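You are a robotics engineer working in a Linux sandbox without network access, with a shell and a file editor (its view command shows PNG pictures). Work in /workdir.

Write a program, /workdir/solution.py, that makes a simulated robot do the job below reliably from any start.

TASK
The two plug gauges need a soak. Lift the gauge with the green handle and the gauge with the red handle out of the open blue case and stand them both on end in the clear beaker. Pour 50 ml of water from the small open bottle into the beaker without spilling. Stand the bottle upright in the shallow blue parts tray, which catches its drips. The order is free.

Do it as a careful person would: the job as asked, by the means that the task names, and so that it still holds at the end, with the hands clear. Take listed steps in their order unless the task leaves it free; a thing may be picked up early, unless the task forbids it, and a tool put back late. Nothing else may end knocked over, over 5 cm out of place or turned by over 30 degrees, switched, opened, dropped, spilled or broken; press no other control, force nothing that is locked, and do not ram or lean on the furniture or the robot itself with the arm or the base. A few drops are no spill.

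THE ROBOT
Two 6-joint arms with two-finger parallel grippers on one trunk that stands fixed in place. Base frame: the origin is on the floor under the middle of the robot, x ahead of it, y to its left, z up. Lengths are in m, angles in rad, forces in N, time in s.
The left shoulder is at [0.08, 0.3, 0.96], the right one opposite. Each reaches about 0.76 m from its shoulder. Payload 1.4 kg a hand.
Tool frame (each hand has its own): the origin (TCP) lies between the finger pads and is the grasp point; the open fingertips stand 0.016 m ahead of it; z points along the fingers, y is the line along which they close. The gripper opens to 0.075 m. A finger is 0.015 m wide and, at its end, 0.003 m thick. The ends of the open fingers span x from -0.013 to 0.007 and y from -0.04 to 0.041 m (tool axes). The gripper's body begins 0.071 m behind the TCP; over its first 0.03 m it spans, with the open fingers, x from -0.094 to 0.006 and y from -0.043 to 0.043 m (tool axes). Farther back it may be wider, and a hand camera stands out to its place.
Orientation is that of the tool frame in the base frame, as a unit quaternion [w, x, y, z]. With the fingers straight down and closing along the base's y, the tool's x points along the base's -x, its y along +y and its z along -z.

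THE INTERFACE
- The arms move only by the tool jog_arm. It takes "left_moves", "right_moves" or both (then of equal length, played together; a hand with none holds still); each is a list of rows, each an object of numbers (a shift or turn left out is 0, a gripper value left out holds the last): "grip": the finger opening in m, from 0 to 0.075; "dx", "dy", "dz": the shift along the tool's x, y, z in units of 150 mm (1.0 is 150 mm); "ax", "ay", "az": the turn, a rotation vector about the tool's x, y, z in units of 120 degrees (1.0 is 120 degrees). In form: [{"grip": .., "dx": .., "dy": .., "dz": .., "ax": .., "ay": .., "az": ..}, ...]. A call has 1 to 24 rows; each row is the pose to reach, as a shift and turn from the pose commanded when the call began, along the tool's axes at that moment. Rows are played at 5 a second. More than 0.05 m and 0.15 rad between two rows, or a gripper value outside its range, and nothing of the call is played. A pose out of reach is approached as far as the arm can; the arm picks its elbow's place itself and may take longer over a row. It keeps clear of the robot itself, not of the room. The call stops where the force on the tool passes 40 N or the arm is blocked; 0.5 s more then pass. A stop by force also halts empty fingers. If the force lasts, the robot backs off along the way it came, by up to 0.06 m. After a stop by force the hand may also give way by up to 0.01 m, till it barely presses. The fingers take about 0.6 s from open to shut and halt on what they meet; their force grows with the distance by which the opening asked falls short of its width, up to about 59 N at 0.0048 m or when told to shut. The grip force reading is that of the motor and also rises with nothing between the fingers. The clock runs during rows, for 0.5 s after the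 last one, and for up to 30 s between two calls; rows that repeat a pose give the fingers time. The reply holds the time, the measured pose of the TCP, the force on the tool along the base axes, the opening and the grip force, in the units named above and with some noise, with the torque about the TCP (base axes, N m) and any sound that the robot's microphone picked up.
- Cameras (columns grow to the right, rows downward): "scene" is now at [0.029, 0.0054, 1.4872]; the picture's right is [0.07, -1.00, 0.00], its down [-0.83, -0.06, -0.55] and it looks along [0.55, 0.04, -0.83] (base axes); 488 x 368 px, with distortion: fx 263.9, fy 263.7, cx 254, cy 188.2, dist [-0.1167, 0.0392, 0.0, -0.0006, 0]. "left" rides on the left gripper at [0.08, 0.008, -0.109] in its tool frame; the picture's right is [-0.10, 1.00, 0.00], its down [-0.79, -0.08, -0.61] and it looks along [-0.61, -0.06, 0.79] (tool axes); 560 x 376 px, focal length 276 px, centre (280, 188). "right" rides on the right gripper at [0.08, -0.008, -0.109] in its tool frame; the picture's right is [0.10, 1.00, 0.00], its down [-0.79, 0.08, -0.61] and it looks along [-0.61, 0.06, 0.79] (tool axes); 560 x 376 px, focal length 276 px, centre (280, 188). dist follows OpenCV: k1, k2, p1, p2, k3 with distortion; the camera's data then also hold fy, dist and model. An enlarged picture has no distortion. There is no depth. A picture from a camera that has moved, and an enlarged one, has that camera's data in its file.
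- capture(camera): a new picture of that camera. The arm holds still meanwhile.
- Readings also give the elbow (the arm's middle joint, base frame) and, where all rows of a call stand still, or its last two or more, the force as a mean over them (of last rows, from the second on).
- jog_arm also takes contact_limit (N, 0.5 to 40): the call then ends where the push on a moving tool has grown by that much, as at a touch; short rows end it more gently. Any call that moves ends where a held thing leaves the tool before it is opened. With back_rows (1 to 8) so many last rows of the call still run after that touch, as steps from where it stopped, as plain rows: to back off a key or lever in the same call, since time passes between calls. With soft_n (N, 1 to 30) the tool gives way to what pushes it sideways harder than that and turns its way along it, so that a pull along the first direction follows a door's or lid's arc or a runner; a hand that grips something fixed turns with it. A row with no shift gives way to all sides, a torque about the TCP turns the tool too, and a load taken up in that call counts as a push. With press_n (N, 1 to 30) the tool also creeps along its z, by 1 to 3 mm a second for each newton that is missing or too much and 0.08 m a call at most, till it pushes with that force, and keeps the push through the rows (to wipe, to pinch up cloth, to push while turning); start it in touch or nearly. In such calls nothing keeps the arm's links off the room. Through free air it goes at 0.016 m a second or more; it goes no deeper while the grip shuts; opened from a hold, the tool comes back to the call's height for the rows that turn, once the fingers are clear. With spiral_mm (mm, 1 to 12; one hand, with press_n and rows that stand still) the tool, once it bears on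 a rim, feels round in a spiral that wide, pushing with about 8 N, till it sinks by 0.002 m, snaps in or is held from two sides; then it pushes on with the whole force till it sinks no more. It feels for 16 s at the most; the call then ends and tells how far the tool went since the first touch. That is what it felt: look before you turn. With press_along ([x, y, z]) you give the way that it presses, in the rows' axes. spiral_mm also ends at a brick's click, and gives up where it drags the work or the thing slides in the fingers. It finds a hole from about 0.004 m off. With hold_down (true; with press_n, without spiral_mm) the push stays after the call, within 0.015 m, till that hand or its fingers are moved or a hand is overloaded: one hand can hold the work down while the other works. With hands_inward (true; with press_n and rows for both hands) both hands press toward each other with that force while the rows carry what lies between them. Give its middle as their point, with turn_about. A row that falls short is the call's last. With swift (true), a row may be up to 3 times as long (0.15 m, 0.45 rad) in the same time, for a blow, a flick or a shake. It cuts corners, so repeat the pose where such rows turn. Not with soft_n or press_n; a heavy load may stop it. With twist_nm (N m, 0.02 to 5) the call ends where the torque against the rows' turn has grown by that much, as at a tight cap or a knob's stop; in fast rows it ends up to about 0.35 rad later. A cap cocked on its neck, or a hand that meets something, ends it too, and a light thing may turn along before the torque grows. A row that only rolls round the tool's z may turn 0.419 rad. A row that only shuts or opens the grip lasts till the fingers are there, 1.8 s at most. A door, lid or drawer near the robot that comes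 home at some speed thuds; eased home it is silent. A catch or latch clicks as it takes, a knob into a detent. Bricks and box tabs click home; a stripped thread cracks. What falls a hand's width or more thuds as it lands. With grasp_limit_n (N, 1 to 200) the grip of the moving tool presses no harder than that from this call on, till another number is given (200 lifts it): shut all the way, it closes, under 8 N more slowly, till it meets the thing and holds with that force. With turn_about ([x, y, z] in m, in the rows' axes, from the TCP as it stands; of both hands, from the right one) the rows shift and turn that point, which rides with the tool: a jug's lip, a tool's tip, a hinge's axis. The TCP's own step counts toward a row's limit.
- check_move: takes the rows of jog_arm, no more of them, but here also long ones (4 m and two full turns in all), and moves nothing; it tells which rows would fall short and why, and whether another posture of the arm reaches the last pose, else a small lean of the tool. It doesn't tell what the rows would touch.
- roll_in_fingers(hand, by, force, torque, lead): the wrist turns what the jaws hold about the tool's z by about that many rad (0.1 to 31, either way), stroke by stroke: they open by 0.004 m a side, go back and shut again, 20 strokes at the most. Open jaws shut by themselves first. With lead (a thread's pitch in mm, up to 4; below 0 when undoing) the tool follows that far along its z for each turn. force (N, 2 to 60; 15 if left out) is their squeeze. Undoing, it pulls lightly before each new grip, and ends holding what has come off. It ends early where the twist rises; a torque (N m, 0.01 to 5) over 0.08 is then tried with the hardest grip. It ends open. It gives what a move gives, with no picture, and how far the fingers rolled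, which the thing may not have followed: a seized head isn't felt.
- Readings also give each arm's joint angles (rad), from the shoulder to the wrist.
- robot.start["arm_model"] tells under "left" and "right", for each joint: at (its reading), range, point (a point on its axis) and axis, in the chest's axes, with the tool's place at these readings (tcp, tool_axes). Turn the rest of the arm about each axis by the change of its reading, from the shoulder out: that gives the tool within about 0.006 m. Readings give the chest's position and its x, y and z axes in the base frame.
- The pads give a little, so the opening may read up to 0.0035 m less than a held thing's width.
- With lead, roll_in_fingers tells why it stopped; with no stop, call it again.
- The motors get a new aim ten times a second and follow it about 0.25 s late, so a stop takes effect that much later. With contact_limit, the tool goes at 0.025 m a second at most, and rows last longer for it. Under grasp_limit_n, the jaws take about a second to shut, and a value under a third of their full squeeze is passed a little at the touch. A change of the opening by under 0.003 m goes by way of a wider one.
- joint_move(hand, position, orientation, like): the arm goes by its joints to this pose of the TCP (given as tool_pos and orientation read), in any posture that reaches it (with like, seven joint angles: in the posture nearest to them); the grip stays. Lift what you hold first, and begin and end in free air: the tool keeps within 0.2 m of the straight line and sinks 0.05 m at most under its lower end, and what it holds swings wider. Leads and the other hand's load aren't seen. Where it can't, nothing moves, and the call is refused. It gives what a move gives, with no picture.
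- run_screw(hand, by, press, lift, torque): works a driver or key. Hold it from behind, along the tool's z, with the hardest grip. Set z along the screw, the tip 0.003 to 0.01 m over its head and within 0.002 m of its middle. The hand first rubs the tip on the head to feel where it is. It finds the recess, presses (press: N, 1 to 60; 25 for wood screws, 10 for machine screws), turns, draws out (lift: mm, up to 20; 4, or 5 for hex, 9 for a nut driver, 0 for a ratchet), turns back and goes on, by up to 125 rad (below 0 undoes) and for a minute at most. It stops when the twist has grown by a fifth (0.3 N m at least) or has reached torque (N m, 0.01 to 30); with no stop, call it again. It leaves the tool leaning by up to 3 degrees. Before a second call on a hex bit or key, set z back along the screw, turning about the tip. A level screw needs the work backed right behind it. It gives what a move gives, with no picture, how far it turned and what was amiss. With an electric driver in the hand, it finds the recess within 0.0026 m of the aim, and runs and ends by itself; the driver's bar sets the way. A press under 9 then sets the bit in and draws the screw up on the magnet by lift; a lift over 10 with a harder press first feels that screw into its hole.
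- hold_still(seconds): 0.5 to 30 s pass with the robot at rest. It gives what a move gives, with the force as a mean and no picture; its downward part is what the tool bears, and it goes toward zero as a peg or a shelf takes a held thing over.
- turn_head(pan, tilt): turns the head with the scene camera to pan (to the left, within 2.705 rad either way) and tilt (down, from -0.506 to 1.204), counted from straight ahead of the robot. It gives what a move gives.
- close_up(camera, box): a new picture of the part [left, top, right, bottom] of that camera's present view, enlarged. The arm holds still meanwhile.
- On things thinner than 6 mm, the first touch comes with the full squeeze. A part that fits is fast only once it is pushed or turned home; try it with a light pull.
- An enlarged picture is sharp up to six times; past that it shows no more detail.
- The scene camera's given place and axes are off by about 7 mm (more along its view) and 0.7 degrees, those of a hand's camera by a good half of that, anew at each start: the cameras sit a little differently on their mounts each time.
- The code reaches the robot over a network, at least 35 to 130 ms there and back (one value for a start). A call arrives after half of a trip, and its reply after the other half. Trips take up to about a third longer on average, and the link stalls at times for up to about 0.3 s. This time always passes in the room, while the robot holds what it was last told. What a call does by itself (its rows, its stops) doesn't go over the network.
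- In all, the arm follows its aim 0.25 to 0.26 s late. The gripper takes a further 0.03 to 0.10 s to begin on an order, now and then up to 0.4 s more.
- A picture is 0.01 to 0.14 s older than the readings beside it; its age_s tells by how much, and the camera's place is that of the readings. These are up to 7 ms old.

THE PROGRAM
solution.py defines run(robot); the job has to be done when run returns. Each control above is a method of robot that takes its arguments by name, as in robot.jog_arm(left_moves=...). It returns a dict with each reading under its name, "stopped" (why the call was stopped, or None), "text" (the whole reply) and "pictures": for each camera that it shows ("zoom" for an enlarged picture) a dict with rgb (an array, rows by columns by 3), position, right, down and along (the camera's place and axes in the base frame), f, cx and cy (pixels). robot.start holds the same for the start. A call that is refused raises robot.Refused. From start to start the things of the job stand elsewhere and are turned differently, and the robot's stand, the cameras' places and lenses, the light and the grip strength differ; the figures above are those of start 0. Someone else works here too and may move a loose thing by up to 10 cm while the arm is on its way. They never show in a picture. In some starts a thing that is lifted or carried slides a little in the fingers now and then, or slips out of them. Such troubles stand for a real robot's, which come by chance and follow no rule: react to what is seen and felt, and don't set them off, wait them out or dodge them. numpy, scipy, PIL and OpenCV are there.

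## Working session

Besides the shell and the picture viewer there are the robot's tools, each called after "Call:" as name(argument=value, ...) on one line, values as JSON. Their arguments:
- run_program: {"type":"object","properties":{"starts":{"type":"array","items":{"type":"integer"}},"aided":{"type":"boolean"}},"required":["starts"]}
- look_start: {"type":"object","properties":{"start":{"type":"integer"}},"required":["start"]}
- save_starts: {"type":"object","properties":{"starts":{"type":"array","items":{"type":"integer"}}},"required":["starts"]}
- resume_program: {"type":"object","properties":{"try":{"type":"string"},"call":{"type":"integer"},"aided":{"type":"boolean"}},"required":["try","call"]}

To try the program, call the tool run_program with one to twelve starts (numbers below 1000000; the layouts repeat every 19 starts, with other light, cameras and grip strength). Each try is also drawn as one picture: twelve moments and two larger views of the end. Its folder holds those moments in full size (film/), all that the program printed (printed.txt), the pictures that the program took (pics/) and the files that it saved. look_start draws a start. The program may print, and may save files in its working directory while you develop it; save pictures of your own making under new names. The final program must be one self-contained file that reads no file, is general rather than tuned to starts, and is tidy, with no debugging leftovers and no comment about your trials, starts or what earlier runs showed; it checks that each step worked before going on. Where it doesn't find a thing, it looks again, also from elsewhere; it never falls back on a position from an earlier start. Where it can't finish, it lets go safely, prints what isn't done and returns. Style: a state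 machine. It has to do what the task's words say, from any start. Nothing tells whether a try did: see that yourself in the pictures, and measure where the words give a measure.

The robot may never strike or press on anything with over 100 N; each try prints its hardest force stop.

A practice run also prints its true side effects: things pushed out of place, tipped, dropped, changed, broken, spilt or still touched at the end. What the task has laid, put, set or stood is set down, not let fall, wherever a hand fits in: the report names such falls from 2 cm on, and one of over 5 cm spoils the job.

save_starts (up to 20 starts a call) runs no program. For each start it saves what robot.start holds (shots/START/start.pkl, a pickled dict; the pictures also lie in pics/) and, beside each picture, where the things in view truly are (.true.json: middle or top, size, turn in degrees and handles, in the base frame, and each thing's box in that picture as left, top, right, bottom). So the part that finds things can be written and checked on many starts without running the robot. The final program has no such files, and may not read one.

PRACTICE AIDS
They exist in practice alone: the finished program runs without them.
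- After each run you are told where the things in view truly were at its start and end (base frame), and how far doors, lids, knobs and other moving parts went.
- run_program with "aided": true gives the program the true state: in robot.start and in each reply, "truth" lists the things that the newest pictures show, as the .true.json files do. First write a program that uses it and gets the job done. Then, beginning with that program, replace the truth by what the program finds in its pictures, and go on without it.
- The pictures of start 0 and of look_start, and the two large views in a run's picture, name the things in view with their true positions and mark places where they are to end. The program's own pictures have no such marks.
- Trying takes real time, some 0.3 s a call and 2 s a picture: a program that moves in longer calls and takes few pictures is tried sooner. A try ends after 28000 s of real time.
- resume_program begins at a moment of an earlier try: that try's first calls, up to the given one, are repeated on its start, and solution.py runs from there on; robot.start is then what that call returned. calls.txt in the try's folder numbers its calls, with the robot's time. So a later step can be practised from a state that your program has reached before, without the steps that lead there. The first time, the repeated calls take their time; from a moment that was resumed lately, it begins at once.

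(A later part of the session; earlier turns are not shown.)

```bash
cd /workdir; cat src/p5_job.py
```

```text
# ----------------------------------------------------------------------------------------------------------- the job

WANTED_ML, ML_TOLERANCE, ML_PER_DEGREE = 50, 4, 7
AIM_ML = WANTED_ML - 1  # a little water runs after the last reading
GAUGE_COLOURS = ("red", "green")
HEAD_POSES = [(0.15, 0.9), (-0.2, 0.8), (0.45, 1.0)]
BEAKER_HULL = np.r_[circle(0.05, -0.015), circle(0.05, 0.11)]
BOTTLE_HULL = corners((0.11, 0.11, 0.14)) + 0.07 * UP
OVER_BEAKER = np.r_[circle(0.04, 0.07), circle(0.04, 0.19)]
ROUND_MOUTH = np.r_[circle(0.06, 0.05), circle(0.06, 0.14)]
GAUGE_HULL = corners((0.16, 0.12, 0.02))
MOST_SETBACKS = 6

# A first look at the beaker in one place, against which later water levels are read.
Reference = namedtuple("Reference", "rim ring ml")


class Job:
    """The state machine. Each state is a method that returns the next state; a Setback leads to `recover`."""

    def __init__(self, robot):
        self.link = Link(robot)
        self.left, self.right = Arm(self.link, "left"), Arm(self.link, "right")
        self.head, self.head_pose = Camera(self.link, "scene"), None
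        self.layout, self.bare_view, self.alarms = Layout(), None, {}
        self.task, self.setbacks = "look round", Counter()
        self.ml, self.reference, self.dry_tilt, self.path = 0.0, None, 73, None
        self.held_bottle = self.bottle_home = None
        self.held_gauge = self.colour = self.gauge = self.neighbour = self.slant = None
        self.standing, self.feet, self.bare_close_ups = {}, {}, []
        self.error_at_beaker, self.stand, self.way_out, self.watch_places = NO_ERROR, None, [], []

    @property
    def eye(self):
        return self.head.wide.pose.p

    def run(self):
        state = self.get_ready
        while state is not None:
            try:
                state = state()
            except Setback as setback:
                print(f"Setback in '{self.task}': {setback}")
                self.setbacks[self.task] += 1
                state = self.recover if self.setbacks["look round"] < MOST_SETBACKS else self.finish

    # States that look round and choose.

    def get_ready(self):
        """Lift the hands, and learn from the fingertips how each hand's camera sits."""
        for arm, y in ((self.left, 0.3), (self.right, -0.3)):
            way = [Pose(np.array([x, y, z]), pointing(0, 75)) for x, z in ((0.27, 1.0), (0.33, 1.06))]
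            arm.move(*way[int(arm.pose.p[2] > 1):], grip=0.06)
            for _ in range(2):
                gaps, views = [], []
                for gap in (0.06, 0.02):
                    arm.set_gap(gap)
                    gaps.append(arm.gap)
                    views.append(arm.camera.look())
                seen = fit_fingertips(views, gaps, arm.pose)
                if seen is not None and np.linalg.norm(seen.p - arm.pose.p) < 0.015:
                    arm.camera.misfit -= relative(seen.p, arm.pose)
                    break
                arm.move(shifted(arm.goal, [0.04, -0.2 * y, 0.01]))
        return self.survey

    def survey(self):
        """With the hands out of the way, find the things and look into the beaker."""
        self.task, found = "look round", Layout()
        self.park(self.left, self.right)
        for camera, view in self.views():
            lacking = self.find_things(camera, view, found)
            if not lacking:
                break
        if lacking:
            raise Setback("not found: " + ", ".join(lacking))
        self.layout = found
        self.park(self.left, self.right)
        self.inspect_beaker()
        self.setbacks["look round"] = 0
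        return self.choose

    def choose(self):
        """Take up the first part of the job that is still to do."""
        todo = [task for task in self.unfinished() if self.setbacks[task] < MOST_SETBACKS]
        if not todo:
            return self.finish
        self.task = todo[0]
        if "gauge" not in self.task:
            if self.held_bottle is None:
                return self.grip_bottle
            return self.tip_bottle if self.task == "pour" else self.stand_bottle
        if self.held_bottle is not None:
            return self.put_bottle_back
        if self.held_gauge is not None:
            by_end = abs(placed([-HANDLE_LENGTH / 2, 0, 0], self.held_gauge)[0]) < 0.014
            return self.post_watch if by_end and self.colour in self.task else self.lay_gauge
        self.colour = next(colour for colour in GAUGE_COLOURS if colour in self.task)
        return self.seek_gauge

    def recover(self):
        """After a setback, stop any pouring, see what the hands still hold and look round afresh."""
        self.task = "look round"
        if self.path is not None:
            self.right_bottle()
        self.leave_beaker()
        self.link.wait(0.5)
        if self.left.gap < LEAST_GAP:
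            self.held_bottle = None
        if self.right.gap < LEAST_GAP:
            self.held_gauge = None
        if self.held_bottle is not None and self.left.gap < LEAST_BOTTLE_GAP:
            return self.put_bottle_back
        return self.survey

    def finish(self):
        """Set down what is still held, clear the hands and tell how things stand."""
        self.task = "let go"
        steps = [(self.held_bottle is not None, self.put_bottle_back), (self.held_gauge is not None, self.lay_gauge),
                 (True, lambda: self.let_go(self.left)), (True, lambda: self.let_go(self.right))]
        for needed, step in steps:
            try:
                if needed:
                    step()
            except Setback as setback:
                print(f"Setback in '{self.task}': {setback}")
        undone = self.unfinished()
        print(f"{self.ml:.0f} ml are in the beaker.", f"Not done: {', '.join(undone)}." if undone else "The job is done.")

    # States of the bottle.

    def grip_bottle(self):
        arm = self.left
        arm.error = NO_ERROR
        plan = plan_bottle_grip(arm, self.layout)
        if plan is None:
            raise Setback("no way to the bottle is clear")
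        high, near, grip = plan
        arm.travel(high, self.layout.obstacles(), grip=WIDE_OPEN)
        self.glance()
        if fit_near_bottle(arm.camera.look(), self.layout.bottle, 0.05) is None:
            raise Setback("the bottle is not where it was")
        bottle, way = self.layout.bottle, np.zeros(3)
        for _ in range(3):
            arm.move(shifted(near, way))
            arm.settle()
            bottle = fit_near_bottle(arm.camera.look(), bottle, 0.04)
            if bottle is None:
                raise Setback("the bottle is not where it was")
            last, way = way, placed(GRIP_HEIGHT * UP, bottle) - placed(GRIP_HEIGHT * UP, self.layout.bottle)
            if np.linalg.norm(way - last) < 0.008:
                break
        arm.move(shifted(grip, way), step=0.012)
        arm.squeeze(35)
        if not LEAST_BOTTLE_GAP < arm.gap < 0.052:
            arm.set_gap(WIDE_OPEN)
            raise Setback("the fingers missed the bottle")
        self.held_bottle, self.bottle_home = seen_from(grip, self.layout.bottle), standing(self.layout.bottle.p + way).p
        self.layout.bottle = None
        arm.move(shifted(arm.goal, 0.04 * UP), step=0.012)
        self.check_bottle()
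        self.lift_bottle()
        return self.choose

    def tip_bottle(self):
        """Bring the bottle's lip over the beaker, tipped nearly as far as where water comes."""
        arm = self.left
        path = plan_pour(arm, self.layout, self.held_bottle, self.eye)
        if path is None:
            raise Setback("no way to pour is clear")
        arm.move(path.at(0))
        self.glance()
        self.check_bottle()
        self.path = path.holding(self.held_bottle)
        arm.move(*self.path.between(0, 55), swing=0.07)
        arm.settle()
        if self.ml < 5:
            guess = spot_near_beaker(arm.camera.look(), self.layout.beaker, FOOT_RING, 0.008, 11)
            fit = fit_near_foot(arm.camera.close_up(placed(circle(0.045), guess)), guess)
            self.correct_left(fit)
        self.check_bottle()
        self.path = path.holding(self.held_bottle)
        arm.move(*self.path.between(55, self.dry_tilt), swing=0.04)
        arm.settle()
        self.glance()
        return self.pour

    def pour(self):
        """Tip the bottle farther little by little, and read the level each time the water has come to rest."""
        hull, tilt = placed(BEAKER_HULL, self.layout.beaker), self.dry_tilt
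        start_ml, start_ring = self.ml, self.ring_place(self.head.close_up(hull))
        while self.ml < AIM_ML - 1.5:
            if tilt > 103:
                raise Setback("no more water comes")
            if self.check_bottle():
                self.path = self.path.holding(self.held_bottle)
            tilt += float(np.clip(0.75 * (AIM_ML - self.ml) / ML_PER_DEGREE, 0.3, 2))
            self.dry_tilt = max(tilt - 6, self.dry_tilt)
            self.left.move(self.path.at(tilt))
            readings = []
            for pause in (2.5, 1.5, 0.5, 0.5, 0.5, 0.5):
                self.link.wait(pause)
                view = self.head.close_up(hull)
                readings.append(start_ml + self.ml_between(view, start_ring, self.ring_place(view)))
                self.ml = float(np.median(readings[-4:]))
                if self.ml < 2 or len(readings) > 2 and (max(readings) < 28 or min(readings) > WANTED_ML):
                    break
        return self.right_bottle

    def right_bottle(self):
        """Tip the bottle back the way it came."""
        path, self.path = self.path, None
        tilt = angle_between(self.left.goal.R @ path.held.R[:, 2], UP)
        self.left.move(*path.between(tilt, 0), swing=0.07)
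        return self.survey

    def stand_bottle(self):
        self.carry_bottle(self.layout.tray.p + TRAY_FLOOR * UP)
        self.release_bottle(0.05)
        return self.survey

    def put_bottle_back(self):
        """Set the bottle down where it was taken from, for instance because it has slid to its neck."""
        arm = self.left
        self.sight_bottle(np.arange(0, 0.061, 0.012))
        if flat_distance(composed(arm.pose, self.held_bottle).p, self.bottle_home) > 0.02:
            self.carry_bottle(self.bottle_home)
        self.release_bottle(CARRY_Z - BENCH_Z + 0.04)
        return self.survey

    # States of the gauges.

    def seek_gauge(self):
        for camera, view in self.views():
            self.gauge = self.find_lying_gauge(camera, view, self.colour)
            if self.gauge is not None:
                others = [colour for colour in GAUGE_COLOURS if colour != self.colour and colour not in self.standing]
                self.neighbour = self.find_lying_gauge(camera, view, others[0]) if others else None
                self.slant = plan_slant(self.right, self.layout, self.standing.values(), self.eye)
                return self.grip_gauge
        raise Setback(f"the {self.colour} gauge is not to be seen")

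    def grip_gauge(self):
        """Grip the lying gauge by the end of its handle, or else by its middle to lay it down where that can be done."""
        arm, gauge = self.right, self.gauge
        arm.error = NO_ERROR
        at_end = plan_pick(arm, self.layout, gauge, end_styles(self.slant), self.neighbour)
        pick = at_end or plan_pick(arm, self.layout, gauge, MIDDLE_STYLES, self.neighbour, -0.003)
        if pick is None:
            raise Setback("no way to the gauge is clear")
        style, height, gap = pick
        hover = shifted(gauge_grip(self.layout, gauge, style), height * UP)
        if flat_distance(arm.pose.p, hover.p) > 0.1:
            arm.travel(plan_above(arm, self.layout, hover), self.layout.obstacles(), grip=SEARCH_GAP)
            self.glance()
            arm.move(hover)
        else:
            arm.travel(hover, self.layout.obstacles(), grip=SEARCH_GAP)
        for _ in range(3):
            arm.settle()
            seen = fit_near_gauge(arm.camera.look(), self.colour, gauge, 0.04)
            if seen is None or angle_between(seen.R[:, 0], self.gauge.R[:, 0]) > 25:
                raise Setback("the gauge is not where it was")
            gauge = standing(seen.p, heading_of(seen.R[:, 0]), gauge.p[2])
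            grip = gauge_grip(self.layout, gauge, style)
            arm.move(shifted(grip, height * UP))
            last, hover = hover, arm.goal
            if np.linalg.norm(hover.p - last.p) < 0.007:
                break
        arm.set_gap(gap)
        arm.move(shifted(grip, 0.012 * UP), step=0.012)
        if not arm.lower_till_touch(0.04):
            raise Setback("the fingertips met nothing")
        arm.squeeze(45)
        if not 0.0105 < arm.gap < 0.0165:
            arm.set_gap(gap)
            raise Setback("the fingers missed the gauge's handle")
        lying = standing(gauge.p, heading_of(gauge.R[:, 0]), self.layout.support_z(gauge.p) + 0.007)
        self.held_gauge = seen_from(grip, Pose(lying.p, lying.R @ turn_about([1, 0, 0], 90 + style.lean)))
        self.held_gauge.p[1] = 0
        self.feet[self.colour] = np.zeros(3)
        arm.move(hover, step=0.012)
        self.check_gauge()
        return self.post_watch if at_end else self.lay_gauge

    def lay_gauge(self):
        """Lay the held gauge on free bench, turned so that the end of its handle can be gripped."""
        arm = self.right
        arm.error = NO_ERROR
        down = plan_gauge_lay(arm, self.layout, self.bare_view, self.held_gauge, self.slant)
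        if down is None:
            raise Setback("no free place to lay the gauge down")
        arm.rise(BENCH_Z + 0.08)
        high = plan_above(arm, self.layout, shifted(down, HOVER * UP))
        arm.travel(high, self.layout.obstacles(), placed(GAUGE, self.held_gauge))
        self.check_gauge()
        self.glance()
        arm.move(shifted(down, 0.015 * UP))
        if not arm.lower_till_touch(0.04):
            raise Setback("the gauge met nothing")
        arm.move(shifted(arm.goal, 0.003 * UP))
        lying = composed(arm.pose, self.held_gauge)
        arm.set_gap(PICK_GAP)
        self.held_gauge, self.gauge = None, standing(lying.p, heading_of(lying.R[:, 0]), BENCH_Z + HANDLE_FLATS / 2)
        arm.move(shifted(down, HOVER * UP), step=0.012)
        return self.grip_gauge if self.colour in self.task else self.survey

    def post_watch(self):
        """Set the left hand's camera to watch the beaker's mouth: with the head, it will see the gauge in depth."""
        arm, beaker = self.left, self.layout.beaker
        arm.error = NO_ERROR
        pose = plan_watch(arm, self.layout, self.eye, self.watch_places)
        if pose is None:
            raise Setback("no place to watch the beaker from")
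        self.watch_places.append(pose.p)
        arm.travel(pose, self.layout.obstacles(), grip=WIDE_OPEN)
        arm.settle(0.005)
        self.glance()
        arm.camera.look()
        guess = spot_near_beaker(arm.camera.close_up(placed(ROUND_MOUTH, beaker)), beaker, RIM, 0.001, 8)
        self.correct_left(fit_near_rim(arm.camera.close_up(placed(circle(0.05, RIM[2]), guess)), guess))
        arm.camera.look()
        self.bare_close_ups = self.views_over_beaker()
        return self.carry_gauge

    def carry_gauge(self):
        arm = self.right
        arm.error = self.error_at_beaker
        plan = self.plan_stand(0.004)
        if plan is None:
            return self.grip_anew
        arm.rise(BENCH_Z + 0.08)
        arm.travel(plan.high, self.layout.obstacles(), placed(GAUGE, self.held_gauge))
        return self.aim_gauge

    def aim_gauge(self):
        """Bring the gauge exactly over its spot in the beaker."""
        arm = self.right
        for attempt in range(5):
            self.check_gauge()
            self.sight_gauge(0.015 if attempt else 0.04)
            self.stand = self.plan_stand(0.002)
            if self.stand is None:
                return self.grip_anew
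            high, pose = self.stand.high, arm.pose
            if flat_distance(high.p, pose.p) < 0.005 and angle_between(high.R[:, 2], pose.R[:, 2]) < 4:
                self.error_at_beaker = arm.error
                return self.stand_gauge
            arm.creep(shifted(high, 0.005 * UP), high)
        raise Setback("the gauge does not come to rest over its spot")

    def stand_gauge(self):
        """Lower the gauge to the beaker's floor, with another look on the way, and let it go."""
        arm, (_, high, middle, (*above, down)) = self.right, self.stand
        self.way_out = [above[0], middle, high]
        arm.creep(Pose((high.p + middle.p) / 2, middle.R), middle)
        if self.sight_gauge(0.012) > 0.007:
            raise Setback("the gauge is not where it should be")
        arm.creep(*above, down)
        self.feel_gauge()
        if arm.pose.p[2] - down.p[2] > 0.007:
            raise Setback("the gauge did not go down into the beaker")
        self.feet[self.colour] = placed(GAUGE_FOOT, composed(arm.pose, self.held_gauge)) - self.layout.beaker.p
        arm.set_gap(RELEASE_GAP)
        self.held_gauge, self.watch_places = None, []
        self.link.wait(0.5)
        self.leave_beaker()
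        return self.survey

    def grip_anew(self):
        print("The gauge sits badly in the fingers; it is laid down to be gripped anew.")
        self.setbacks[self.task] += 1
        return self.lay_gauge if self.setbacks[self.task] < MOST_SETBACKS else self.survey

    def plan_stand(self, reserve):
        return plan_gauge_stand(self.right, self.layout, self.held_gauge, self.standing.values(), self.eye, reserve)

    # Looking.

    def unfinished(self):
        tasks = ["pour"] if self.ml < WANTED_ML - ML_TOLERANCE else []
        if not self.layout.bottle_in_tray():
            tasks.append("stand the bottle")
        return tasks + [f"stand the {colour} gauge" for colour in GAUGE_COLOURS if colour not in self.standing]

    def views(self):
        """Ever more pictures of the bench: from the head, its parts enlarged, with the head turned, from free hands."""
        for pan, tilt in HEAD_POSES:
            if self.head_pose != (pan, tilt):
                self.link.call("turn_head", pan=pan, tilt=tilt)
                self.head_pose, self.reference = (pan, tilt), None
            self.bare_view = self.head.look()
            yield self.head, self.head.wide
            for y in (0.3, 0.0, -0.28) if (pan, tilt) == HEAD_POSES[0] else ():
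                yield self.head, self.head.close_up(corners((0.36, 0.4, 0.1), standing((0.5, y))))
        for arm, held, y in ((self.left, self.held_bottle, 0.2), (self.right, self.held_gauge, -0.2)):
            if held is None:
                place = np.array([0.28, y, 1.03])
                arm.travel(Pose(place, pointing(arm.bearing(place), 85)), self.layout.obstacles())
                yield arm.camera, arm.camera.look()
                self.park(arm)

    def find_things(self, camera, view, found):
        """Add what a view shows to a layout. Returns the names of the things that it still lacks."""
        def closer(guesses, hull, fit, least):
            fits = []
            for guess in guesses[:4]:
                fits.append(fit(camera.close_up(placed(hull, guess)), guess))
                if fits[-1].share > least + 0.2:
                    break
            return best_of(fits, least)

        found.case = found.case or find_case(view)
        found.tray = found.tray or found.case and find_tray(view, found.case)
        found.beaker = found.beaker or closer(spot_beakers(view), BEAKER_HULL, fit_rim, 0.48)
        if self.held_bottle is None:
            found.bottle = found.bottle or closer(spot_bottles(view), BOTTLE_HULL, fit_standing_bottle, 0.33)
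        return [name for name, pose in vars(found).items() if pose is None and not (name == "bottle" and self.held_bottle)]

    def find_lying_gauge(self, camera, view, colour):
        for guess in spot_gauges(view, colour):
            if flat_distance(guess.p, self.layout.beaker.p) > 0.045:
                close, z = camera.close_up(placed(GAUGE_HULL, guess)), self.layout.support_z(guess.p) + HANDLE_FLATS / 2
                found = best_of((fit_lying_gauge(close, colour, standing(pose.p, heading_of(pose.R[:, 0]), z))
                                 for pose in spot_gauges(close, colour)), 0.45)
                if found is not None:
                    return steel_first(close, found)
        return None

    def glance(self):
        """Make sure that none of the things in sight has been moved. An alarm that proved false is not raised again."""
        view, bodies = self.head.look(), []
        for arm in (self.left, self.right):
            bodies += [*arm.limbs(arm.q), placed(gripper_points(arm.gap), arm.pose)]
        if self.held_bottle is not None:
            bodies.append(placed(BOTTLE, composed(self.left.pose, self.held_bottle)))
        if self.held_gauge is not None:
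            bodies.append(placed(GAUGE, composed(self.right.pose, self.held_gauge)))
        hidden = ndimage.binary_dilation(view.mask(*bodies), iterations=4)
        for name, (points, play) in self.layout.marks().items():
            place = points.mean(axis=0)
            false_before = flat_distance(self.alarms.get((self.task, name), UP), place) < 0.003
            if not false_before and likeness(self.bare_view, view, view.mask(points), hidden, play) < 0.55:
                self.alarms[self.task, name] = place
                raise Setback(f"the {name} has been moved")

    def inspect_beaker(self):
        """See which gauges stand in the beaker, and read the water level as long as the pouring is not over."""
        beaker = self.layout.beaker
        view = self.head.close_up(placed(BEAKER_HULL, beaker))
        poses = {colour: find_standing_gauge(view, colour, beaker, foot) for colour, foot in self.feet.items()}
        self.standing = {colour: pose for colour, pose in poses.items() if pose is not None}
        if self.standing or self.held_bottle is None and "pour" not in self.unfinished():
            return
        if self.reference is None or flat_distance(self.reference.rim.p, beaker.p) > 0.004:
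            rim = refit_rim(view, beaker).pose
            self.reference = Reference(rim, self.ring_place(view) - rim.p, self.ml)
        else:
            ring = self.ring_place(view) - refit_rim(view, self.reference.rim).pose.p
            ml = self.reference.ml + self.ml_between(view, self.reference.ring, ring)
            self.ml = ml if ml > ML_TOLERANCE else 0.0

    def ring_place(self, view):
        """Where the beaker's foot ring seems to lie; water shifts it."""
        beaker = self.layout.beaker
        fit = fit_foot_ring(view, shifted(beaker, self.ml * refraction(view, beaker)))
        if fit.share < 0.2 or flat_distance(fit.pose.p, beaker.p) > 0.01:
            raise Setback("the beaker's foot does not show where it was")
        return fit.pose.p

    def ml_between(self, view, ring_before, ring):
        step = refraction(view, self.layout.beaker)
        return float((ring - ring_before) @ step / (step @ step))

    def correct_left(self, fit):
        """Correct the left arm's readings by where its camera sees the beaker."""
        arm, before = self.left, self.left.error
        arm.learn_error(fit.pose.p, fit.pose.R[:, 2], self.layout.beaker.p, UP)
        if fit.share < 0.35 or np.linalg.norm(arm.error.p - before.p) > 0.045:
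            arm.error = before
            raise Setback("the hand's camera does not see the beaker where it was")

    def views_over_beaker(self):
        return [camera.close_up(placed(OVER_BEAKER, self.layout.beaker)) for camera in (self.head, self.left.camera)]

    def sight_gauge(self, within):
        """Correct the right arm's readings by where the head and the left hand see its gauge. Returns by how far."""
        self.glance()
        views, gauge = self.views_over_beaker(), composed(self.right.pose, self.held_gauge)
        fits = [spot_held_gauge(bare, view, self.colour, gauge, within) for bare, view in zip(self.bare_close_ups, views)]
        joint, way, discord = cross_sights(views, [fit.pose for fit in fits])
        if min(fit.share for fit in fits) < 0.3 or discord > 0.006 or angle_between(way, gauge.R[:, 0]) > 12:
            raise Setback("the cameras do not both see the gauge over the beaker")
        self.right.learn_error(placed(GAUGE_JOINT, gauge), gauge.R[:, 0], joint, way)
        return np.linalg.norm(joint - placed(GAUGE_JOINT, gauge))

    def sight_bottle(self, slides=(0, 0.012)):
        """See how the bottle sits in the fingers, given how far down it may have slid. Returns whether it has slid."""
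        arm, before = self.left, self.held_bottle
        fit = fit_held_bottle(arm.camera.look(), composed(arm.pose, before), slides)
        seen = seen_from(arm.pose, fit.pose)
        if fit.share < 0.35 or np.linalg.norm(seen.p - before.p) < 0.0035:
            return False
        self.held_bottle = seen
        return True

    def check_bottle(self):
        """Make sure that the fingers still hold the bottle's body. Returns whether it has slid."""
        if self.left.gap < LEAST_BOTTLE_GAP:
            raise Setback("the bottle slipped in the fingers")
        return self.sight_bottle()

    def feel_gauge(self):
        if self.right.gap < LEAST_GAP:
            raise Setback("the gauge slipped out of the fingers")

    def check_gauge(self):
        """Make sure that the gauge is still held, and see how it sits in the fingers."""
        arm = self.right
        self.feel_gauge()
        fit = fit_held_gauge(arm.camera.look(), self.colour, composed(arm.pose, self.held_gauge))
        if fit.share > 0.35:
            self.held_gauge = seen_from(arm.pose, fit.pose)

    # Moves that several states share.

    def park(self, *arms):
        """Take hands out of the head camera's way, with what they hold."""
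        for arm in arms:
            side = 1 if arm is self.left else -1
            goal, load = Pose(np.array([0.2, 0.48 * side, 1.03]), pointing(52 * side, 65)), ()
            if arm is self.left and self.held_bottle is not None:
                self.lift_bottle()
                arm.move(bottle_at(self.held_bottle, np.array([0.44, 0.36, CARRY_Z]), 0))
                continue
            if arm is self.right and self.held_gauge is not None:
                goal, load = Pose(np.array([0.44, -0.38, 1.03]), pointing(-12, 50)), placed(GAUGE, self.held_gauge)
            if np.linalg.norm(arm.goal.p - goal.p) > 0.03:
                arm.rise(BENCH_Z + (0.18 if arm is self.left or len(load) else 0.13))
                arm.error = NO_ERROR
                arm.travel(goal, self.layout.obstacles(), load)

    def leave_beaker(self):
        """Take the right hand up out of the beaker, if it is in there."""
        way, self.way_out = [pose for pose in self.way_out if pose.p[2] > self.right.goal.p[2] + 0.004], []
        self.right.move(*way, step=0.008)

    def lift_bottle(self):
        """Bring the held bottle upright and up to where it clears everything."""
        arm = self.left
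        bottle = composed(arm.goal, self.held_bottle)
        if bottle.p[2] < CARRY_Z - 0.01 or angle_between(bottle.R[:, 2], UP) > 5:
            arm.move(bottle_at(self.held_bottle, standing(bottle.p, z=CARRY_Z).p, heading_of(arm.goal.R[:, 2])))
            arm.settle(0.005)

    def carry_bottle(self, place):
        """Bring the held bottle to just over a place."""
        arm = self.left
        heading = plan_bottle_stand(arm, self.layout, self.held_bottle, place, self.eye)
        if heading is None:
            raise Setback("no way to set the bottle down is clear")
        self.lift_bottle()
        for height in (CARRY_Z - place[2], 0.035):
            arm.move(bottle_at(self.held_bottle, place + height * UP, heading), step=0.02)
            arm.settle(0.004)
            self.sight_bottle(np.arange(0, 0.061, 0.012))
            self.glance()
        arm.move(bottle_at(self.held_bottle, place + 0.012 * UP, heading), step=0.01)

    def release_bottle(self, depth):
        """Feel down till the bottle stands, let it go and draw the hand back."""
        arm = self.left
        if not arm.lower_till_touch(depth):
            raise Setback("the bottle met nothing")
        self.glance()
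        arm.set_gap(WIDE_OPEN)
        self.held_bottle, self.layout.bottle = None, standing(composed(arm.pose, self.held_bottle).p)
        arm.move(shifted(arm.goal, 0.02 * UP - 0.055 * level(heading_of(arm.goal.R[:, 2]))), step=0.012)

    def let_go(self, arm):
        """Park a hand; a thing that it still holds is first lowered onto whatever is below."""
        if arm is self.left and self.held_bottle is not None or arm is self.right and self.held_gauge is not None:
            self.park(arm)
            arm.lower_till_touch(0.25, step=0.005)
            arm.set_gap(WIDE_OPEN)
            if arm is self.left:
                self.held_bottle = None
            else:
                self.held_gauge = None
            arm.move(shifted(arm.goal, 0.03 * UP - 0.06 * arm.goal.R[:, 2]), step=0.012)
        self.park(arm)


def run(robot):
    Job(robot).run()
```

```bash
cd /workdir; cat src/p1_core.py
```

```text
"""Soak two plug gauges: pour 50 ml into the beaker, stand the bottle in the tray, stand the gauges in the beaker.

The left hand works the bottle and the right hand the gauges. The head camera finds things roughly and reads the
water level; each hand's own camera guides that hand, because the arms are soft and their readings are a little off.
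Lengths are in m; angles are in rad, except headings, pitches and slants, which are in degrees.
"""
import itertools
import math
from collections import Counter, namedtuple

import cv2
import numpy as np
from scipy import ndimage
from scipy.optimize import least_squares
from scipy.spatial.transform import Rotation

# Sizes of the workplace and its things.
BENCH_Z = 0.88
BEAKER_RADIUS, BEAKER_BORE, BEAKER_HEIGHT, BEAKER_FLOOR = 0.036, 0.033, 0.095, 0.003
BOTTLE_RADIUS, BOTTLE_HEIGHT, MOUTH_RADIUS = 0.0245, 0.14, 0.011
TRAY_SIZE, TRAY_FLOOR = (0.15, 0.11, 0.018), 0.004
CASE_SIZE, CASE_FLOOR, LID_OPEN = (0.13, 0.164, 0.028), 0.0035, 105
LID_SIZE, LABEL_SPAN = (0.012, 0.164, 0.132), (0.051, 0.090)
FOOT_RING, RIM = (0.0219, 0.0265, 0.001), (0.0337, 0.0354, 0.094)  # inner radius, outer radius, height
SPOUT_LENGTH, SPOUT_ARC = 0.0035, 29
CASE_WALLS = [((x, 0, 0.014), (0.005, 0.164, 0.028)) for x in (-0.0625, 0.0625)] + [((-0.072, 0.02, 0.023), (0.02, 0.02, 0.046))]
CASE_WALLS += [((0, y, 0.014), (0.13, 0.005, 0.028)) for y in (-0.0795, 0.0795)]
WATER_INDEX = 1.333
WORK_AREA = (0.28, 0.74), (-0.5, 0.55)
CONTROLS_Y = 0.49  # the belt's controls stand on the bench somewhere left of this
GAUGE_LENGTH, HANDLE_LENGTH, HANDLE_FLATS, HANDLE_RADIUS, STEEL_RADIUS = 0.08, 0.054, 0.013, 0.0072, 0.005

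# The gripper in its tool frame: rows of (z, x of the finger's slanted edge, finger thickness).
FINGER = np.array([(0.016, -0.003, 0.003), (0.004, -0.014, 0.005), (-0.0085, -0.0255, 0.007), (-0.029, -0.046, 0.012),
                   (-0.041, -0.060, 0.016), (-0.047, -0.077, 0.018), (-0.053, -0.094, 0.020), (-0.095, -0.094, 0.022)])
FINGER_BACK, TIP_ROUNDING = 0.0065, 0.0045
HAND_CAMERA = np.array([0.08, 0.0, -0.109])
WIDE_OPEN = 0.075
UP = np.array([0.0, 0.0, 1.0])


class Setback(Exception):
    """A step did not work out."""


# ---------------------------------------------------------------------------------------------------------- geometry

Pose = namedtuple("Pose", "p R")
NO_ERROR = Pose(np.zeros(3), np.eye(3))


def unit(v):
    return np.asarray(v, float) / np.linalg.norm(v)


def turn(vector):
    return cv2.Rodrigues(np.asarray(vector, float))[0]


def turn_vector(matrix):
    return Rotation.from_matrix(matrix).as_rotvec()


def turn_about(axis, degrees):
    return turn(unit(axis) * math.radians(degrees))


def turn_between(a, b):
    """The least rotation that takes direction a to direction b."""
    axis = np.cross(unit(a), unit(b))
    return turn(axis / max(np.linalg.norm(axis), 1e-9) * math.atan2(np.linalg.norm(axis), unit(a) @ unit(b)))


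def level(degrees):
    """The level unit vector of a heading."""
    return np.array([math.cos(math.radians(degrees)), math.sin(math.radians(degrees)), 0.0])


def heading_of(v):
    return math.degrees(math.atan2(v[1], v[0]))


def flat_distance(a, b):
    return math.hypot(a[0] - b[0], a[1] - b[1])


def pointing(heading, pitch):
    """Tool axes with the fingers along a heading, pitched down, and the hand camera underneath."""
    side = level(heading + 90)
    z = turn_about(side, pitch) @ level(heading)
    return np.column_stack([np.cross(side, z), side, z])


def shifted(pose, shift):
    return Pose(pose.p + shift, pose.R)


def placed(points, pose):
    return np.asarray(points) @ pose.R.T + pose.p


def relative(points, pose):
    return (np.asarray(points) - pose.p) @ pose.R


def composed(frame, pose):
    return Pose(placed(pose.p, frame), frame.R @ pose.R)


def seen_from(frame, pose):
    return Pose(relative(pose.p, frame), frame.R.T @ pose.R)


def angle_between(a, b):
    return math.degrees(math.acos(np.clip(unit(a) @ unit(b), -1, 1)))


def circle(radius, z=0.0, count=36):
    a = np.linspace(0, 2 * math.pi, count, endpoint=False)
    return np.column_stack([radius * np.cos(a), radius * np.sin(a), np.full(count, z)])


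def gripper_points(gap, across=3):
    """Points on the fingers, the body, the wrist and the hand camera, in the tool frame."""
    points = []
    for z in np.linspace(FINGER[0, 0], FINGER[-1, 0], 24):
        edge, thick = (np.interp(-z, -FINGER[:, 0], FINGER[:, k]) for k in (1, 2))
        points += itertools.product(np.linspace(FINGER_BACK, edge, 5), np.linspace(-1, 1, across) * (gap / 2 + thick), [z])
    points += itertools.product(np.linspace(FINGER_BACK, -0.094, 5), (-0.043, 0.043), (-0.071, -0.101))
    for z in np.linspace(-0.1, -0.2, 5):
        points += list(circle(0.034, z, 10) + [-0.044, 0, 0])
    points += itertools.product((0.03, 0.055, 0.08, 0.108), (-0.022, 0.022), (-0.105, -0.135))
    return np.array(points)


def depth_out(beyond):
    """The distance from a body, negative inside it, given how far a point lies beyond each of its square faces."""
    return np.linalg.norm(np.maximum(beyond, 0), axis=-1) + np.minimum(beyond.max(axis=-1), 0)


class Obstacles:
    """Upright cylinders and boxes that a hand has to keep clear of."""

    def __init__(self):
        self.cylinders, self.boxes = [], []

    def add_cylinder(self, foot, radius, height):
        self.cylinders.append((foot, radius, height))

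    def add_box(self, pose, size):
        self.boxes.append((pose, np.array(size) / 2))

    def clearance(self, points):
        """The least distance of the points from any obstacle, negative inside one."""
        beyond = [np.column_stack([np.hypot(*(points - foot)[:, :2].T) - radius, points[:, 2] - foot[2] - height])
                  for foot, radius, height in self.cylinders]
        beyond += [np.abs(relative(points, pose)) - half for pose, half in self.boxes]
        return min((depth_out(d).min() for d in beyond), default=1.0)


# -------------------------------------------------------------------------------------------------------------- arms

JOINTS = [0, 1, 3, 4, 5, 6]


class Kinematics:
    """Forward and inverse kinematics of one arm, from the robot's own arm model."""

    MARGIN = np.array([0.05, 0.05, 0.2, 0.05, 0.1, 0.05])
    AMPLE = np.array([0.15, 0.15, 0.85, 0.15, 0.3, 0.15])
    EXACT = 2e-4

    def __init__(self, model, chest):
        self.zero = np.array(model["at"])[JOINTS]
        self.axes = np.array([unit(model["axis"][j]) for j in JOINTS])
        self.points = np.array(model["point"])[JOINTS] + chest
        self.low, self.high = np.array(model["range"])[JOINTS].T
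        self.tool = Pose(np.array(model["tcp"]) + chest, Rotation.from_matrix(np.array(model["tool_axes"]).T).as_matrix())

    def chain(self, q):
        R, t, axes, points = np.eye(3), np.zeros(3), [], []
        for axis, point, angle in zip(self.axes, self.points, q - self.zero):
            axes.append(R @ axis)
            points.append(R @ point + t)
            step = turn(axis * angle)
            t, R = t + R @ (point - step @ point), R @ step
        return Pose(R @ self.tool.p + t, R @ self.tool.R), np.array(axes), np.array(points)

    def pose(self, q):
        return self.chain(q)[0]

    def descend(self, goal, q):
        """From a posture toward a pose. Returns how far the pose is still missed, and the posture."""
        low, high, best = self.low + self.MARGIN, self.high - self.MARGIN, (math.inf, q)
        for _ in range(40):
            pose, axes, points = self.chain(q)
            error = np.r_[goal.p - pose.p, 0.2 * cv2.Rodrigues(goal.R @ pose.R.T)[0].ravel()]
            miss, last = np.linalg.norm(error), best[0]
            best = (miss, q) if miss < last else best
            if miss < self.EXACT or abs(miss - last) < 1e-5:
                break
            jacobian = np.r_[np.cross(axes, pose.p - points).T, 0.2 * axes.T]
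            for _ in range(2):
                step = jacobian.T @ np.linalg.solve(jacobian @ jacobian.T + (1e-5 + 0.02 * miss) * np.eye(6), error)
                jacobian[:, ((q <= low) & (step < 0)) | ((q >= high) & (step > 0))] = 0
            q = np.clip(q + step / max(1, np.abs(step).max() / 0.5), low, high)
        return best

    def solve(self, goal, near=None, within=EXACT):
        """Joint angles for a pose, continuing from `near` if given; None if it is out of reach."""
        seeds = [near] if near is not None else [np.array([0, 0.4, 1.6, 0.5, 1.57, roll]) for roll in (0, 1.5, -1.5)]
        return next((q for miss, q in (self.descend(goal, seed) for seed in seeds) if miss < within), None)

    def ease(self, *poses):
        """How far the joints stay from their ends over some neighbouring poses: 1 is ample, below 0 is out of reach."""
        q, least = None, 1.0
        for pose in poses:
            q = self.solve(pose, q)
            if q is None:
                return -1.0
            least = min(least, *(np.minimum(q - self.low, self.high - q) - self.MARGIN) / (self.AMPLE - self.MARGIN))
        return least


class Link:
    """The robot, with its newest readings."""

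    def __init__(self, robot):
        self.robot, self.readings = robot, robot.start

    def call(self, name, **arguments):
        try:
            reply = getattr(self.robot, name)(**arguments)
        except self.robot.Refused as refusal:
            raise Setback(f"{name} was refused: {refusal}") from refusal
        if "left_tool_pos" in reply:
            self.readings = reply
        return reply

    def wait(self, seconds):
        self.call("hold_still", seconds=seconds)


class Arm:
    """One arm. It keeps track of the commanded pose and leads each soft joint by its friction and its load."""

    FRICTION = np.array([0.003, 0.010, 0.010, 0.008, 0.006, 0.004])
    MOST_TRIM = 0.045
    RAISE = np.array([0, -1.0, -0.5, 0.3, 0, 0])

    def __init__(self, link, side):
        self.link, self.side = link, side
        self.kinematics = Kinematics(link.robot.start["arm_model"][side], np.array(link.robot.start["chest position"]))
        self.base = self.kinematics.points[0]
        self.camera = Camera(link, side, self)
        self.error = NO_ERROR
        self.resume()

    def resume(self):
        """Take up from where the arm stands."""
        self.aim, self.goal_q = self.read_pose, self.q
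        self.trim, self.way = np.zeros(6), np.zeros(6)

    def reading(self, name):
        return self.link.readings[f"{self.side}_{name}"]

    def corrected(self, pose):
        """Where the tool truly is at a reading, as far as `error` is known."""
        return Pose(pose.p + self.error.p, self.error.R @ pose.R)

    def as_read(self, pose):
        return Pose(pose.p - self.error.p, self.error.R.T @ pose.R)

    @property
    def read_pose(self):
        w, x, y, z = self.reading("orientation")
        return Pose(np.array(self.reading("tool_pos")), Rotation.from_quat([x, y, z, w]).as_matrix())

    @property
    def pose(self):
        return self.corrected(self.read_pose)

    @property
    def goal(self):
        return self.corrected(self.kinematics.pose(self.goal_q))

    @property
    def q(self):
        return np.array(self.reading("joint angles"))[JOINTS]

    @property
    def gap(self):
        return self.reading("finger_gap")

    def bearing(self, point):
        return heading_of(point - self.base)

    def ease(self, *poses):
        return self.kinematics.ease(*map(self.as_read, poses))

    def limbs(self, q):
        """Points round the upper arm and round the forearm in a posture."""
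        shoulder, elbow, wrist = self.kinematics.chain(q)[2][1:4]
        return [np.concatenate([end + circle(radius, 0, 12) @ turn_between(UP, b - a).T for end in (a, b)])
                for a, b, radius in ((shoulder, elbow, 0.05), (elbow, wrist, 0.03))]

    def learn_error(self, point, way, true_point, true_way):
        """Correct the readings, by which a point and a direction that are tied to the tool seem to be elsewhere."""
        swing, tool = turn_between(way, true_way), self.pose.p
        self.error = Pose(self.error.p + true_point + swing @ (tool - point) - tool, swing @ self.error.R)

    def play(self, postures, grip=None):
        """Send joint postures as rows, one row each."""
        kin = self.kinematics
        for first in range(0, len(postures), 24):
            rows = []
            for q in postures[first:first + 24]:
                self.way = np.clip(self.way + (q - self.goal_q) / 0.003, -1, 1)
                self.goal_q = q
                aim = kin.pose(np.clip(q + self.FRICTION * self.way + self.trim, kin.low + 0.02, kin.high - 0.02))
                move = np.r_[relative(aim.p, self.aim) / 0.15, turn_vector(self.aim.R.T @ aim.R) / math.radians(120)]
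                rows.append(dict(zip(("dx", "dy", "dz", "ax", "ay", "az"), move.tolist())))
                if grip is not None:
                    rows[-1]["grip"] = grip
            try:
                reply = self.link.call("jog_arm", **{f"{self.side}_moves": rows})
                if reply["stopped"] or "out of reach" in reply["text"]:
                    raise Setback(f"the {self.side} arm stopped short: {reply['stopped'] or 'out of reach'}")
            except Setback:
                self.resume()
                raise
            self.aim = aim

    def move(self, *poses, step=0.025, swing=0.08, grip=None):
        """Go through the poses in straight lines, by at most `step` and `swing` a row."""
        start, q, postures = self.goal, self.goal_q, []
        for end in poses:
            rotation = turn_vector(start.R.T @ end.R)
            count = math.ceil(max(np.linalg.norm(end.p - start.p) / step, np.linalg.norm(rotation) / swing, 1))
            for part in np.arange(1, count + 1) / count:
                pose = Pose(start.p + (end.p - start.p) * part, start.R @ turn(rotation * part))
                q = self.kinematics.solve(self.as_read(pose), q, within=0.01)
                if q is None:
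                    raise Setback(f"a pose is out of the {self.side} arm's reach")
                postures.append(q)
            start = end
        self.play(postures, grip)

    def travel(self, goal, obstacles, load=(), grip=None):
        """Swing by the joints to a pose, in an arc as high as the obstacles call for."""
        kin = self.kinematics
        end = kin.solve(self.as_read(goal))
        if end is None:
            raise Setback(f"a pose is out of the {self.side} arm's reach")
        body = np.array([*gripper_points(max(self.gap, grip or 0)), *load])
        share = np.linspace(0, 1, 120)
        arcs = []
        for height in (0, 0.1, 0.2, 0.35, 0.5):
            way = self.goal_q + np.outer(share, end - self.goal_q) + np.outer(np.sin(math.pi * share), height * self.RAISE)
            way = np.clip(way, kin.low + kin.MARGIN, kin.high - kin.MARGIN)
            room = [obstacles.clearance(placed(body, kin.pose(q))) for q in way[::7]]
            arcs.append((min(room), way))
            if min(room) > min(0.035, room[0], room[-1]) - 0.003:
                break
        way = max(arcs, key=lambda arc: arc[0])[1]
        poses = [kin.pose(q) for q in way]
        rows = np.cumsum([0] + [max(np.linalg.norm(b.p - a.p) / 0.03, np.linalg.norm(turn_vector(a.R.T @ b.R)) / 0.1)
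                                for a, b in zip(poses, poses[1:])])
        self.play([way[min(np.searchsorted(rows, row), len(way) - 1)]
                   for row in np.linspace(0, rows[-1], math.ceil(rows[-1]) + 2)[1:]], grip)

    def rise(self, z):
        """Go straight up to a height, or as far as the arm reaches."""
        start = self.goal
        for lift in np.arange(z - start.p[2], 0.005, -0.02):
            if self.kinematics.solve(self.as_read(shifted(start, lift * UP)), self.goal_q) is not None:
                return self.move(shifted(start, lift * UP))

    def settle(self, within=0.002):
        """Trim the joints till the tool stands at its goal. Only for use in free air."""
        for _ in range(3):
            goal, pose = self.goal, self.pose
            if np.linalg.norm(goal.p - pose.p) < within and np.linalg.norm(turn_vector(goal.R.T @ pose.R)) < 8 * within:
                return
            short = self.goal_q - self.q
            short[np.abs(short) < 0.002] = 0
            self.trim = np.clip(self.trim + short, -self.MOST_TRIM, self.MOST_TRIM)
            self.way = np.where(short == 0, self.way, np.sign(short))
            self.play([self.goal_q])

    def creep(self, *poses):
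        """Go slowly through the poses; each leg makes up for the lag that the leg before it ended with."""
        for pose in poses:
            self.move(shifted(pose, np.clip(self.goal.p - self.pose.p, -0.015, 0.015)), step=0.005)

    def lower_till_touch(self, depth, step=0.003):
        """Feel down by at most `depth`; the tool has touched where it stops following. Returns whether it has."""
        heights, lag = [self.pose.p[2]] * 2, self.pose.p[2] - self.goal.p[2]
        for _ in range(math.ceil(depth / step)):
            self.move(shifted(self.goal, -step * UP), step=step)
            heights.append(self.pose.p[2])
            behind = heights[-1] - self.goal.p[2] - lag
            if behind > 0.014 or behind > 0.0065 and heights[-3] - heights[-1] < 0.7 * step:
                return True
        return False

    def set_gap(self, gap):
        self.link.call("jog_arm", **{f"{self.side}_moves": [{"grip": gap}]})

    def squeeze(self, force):
        self.link.call("jog_arm", **{f"{self.side}_moves": [{"grip": 0}] * 3}, grasp_limit_n=force)
```

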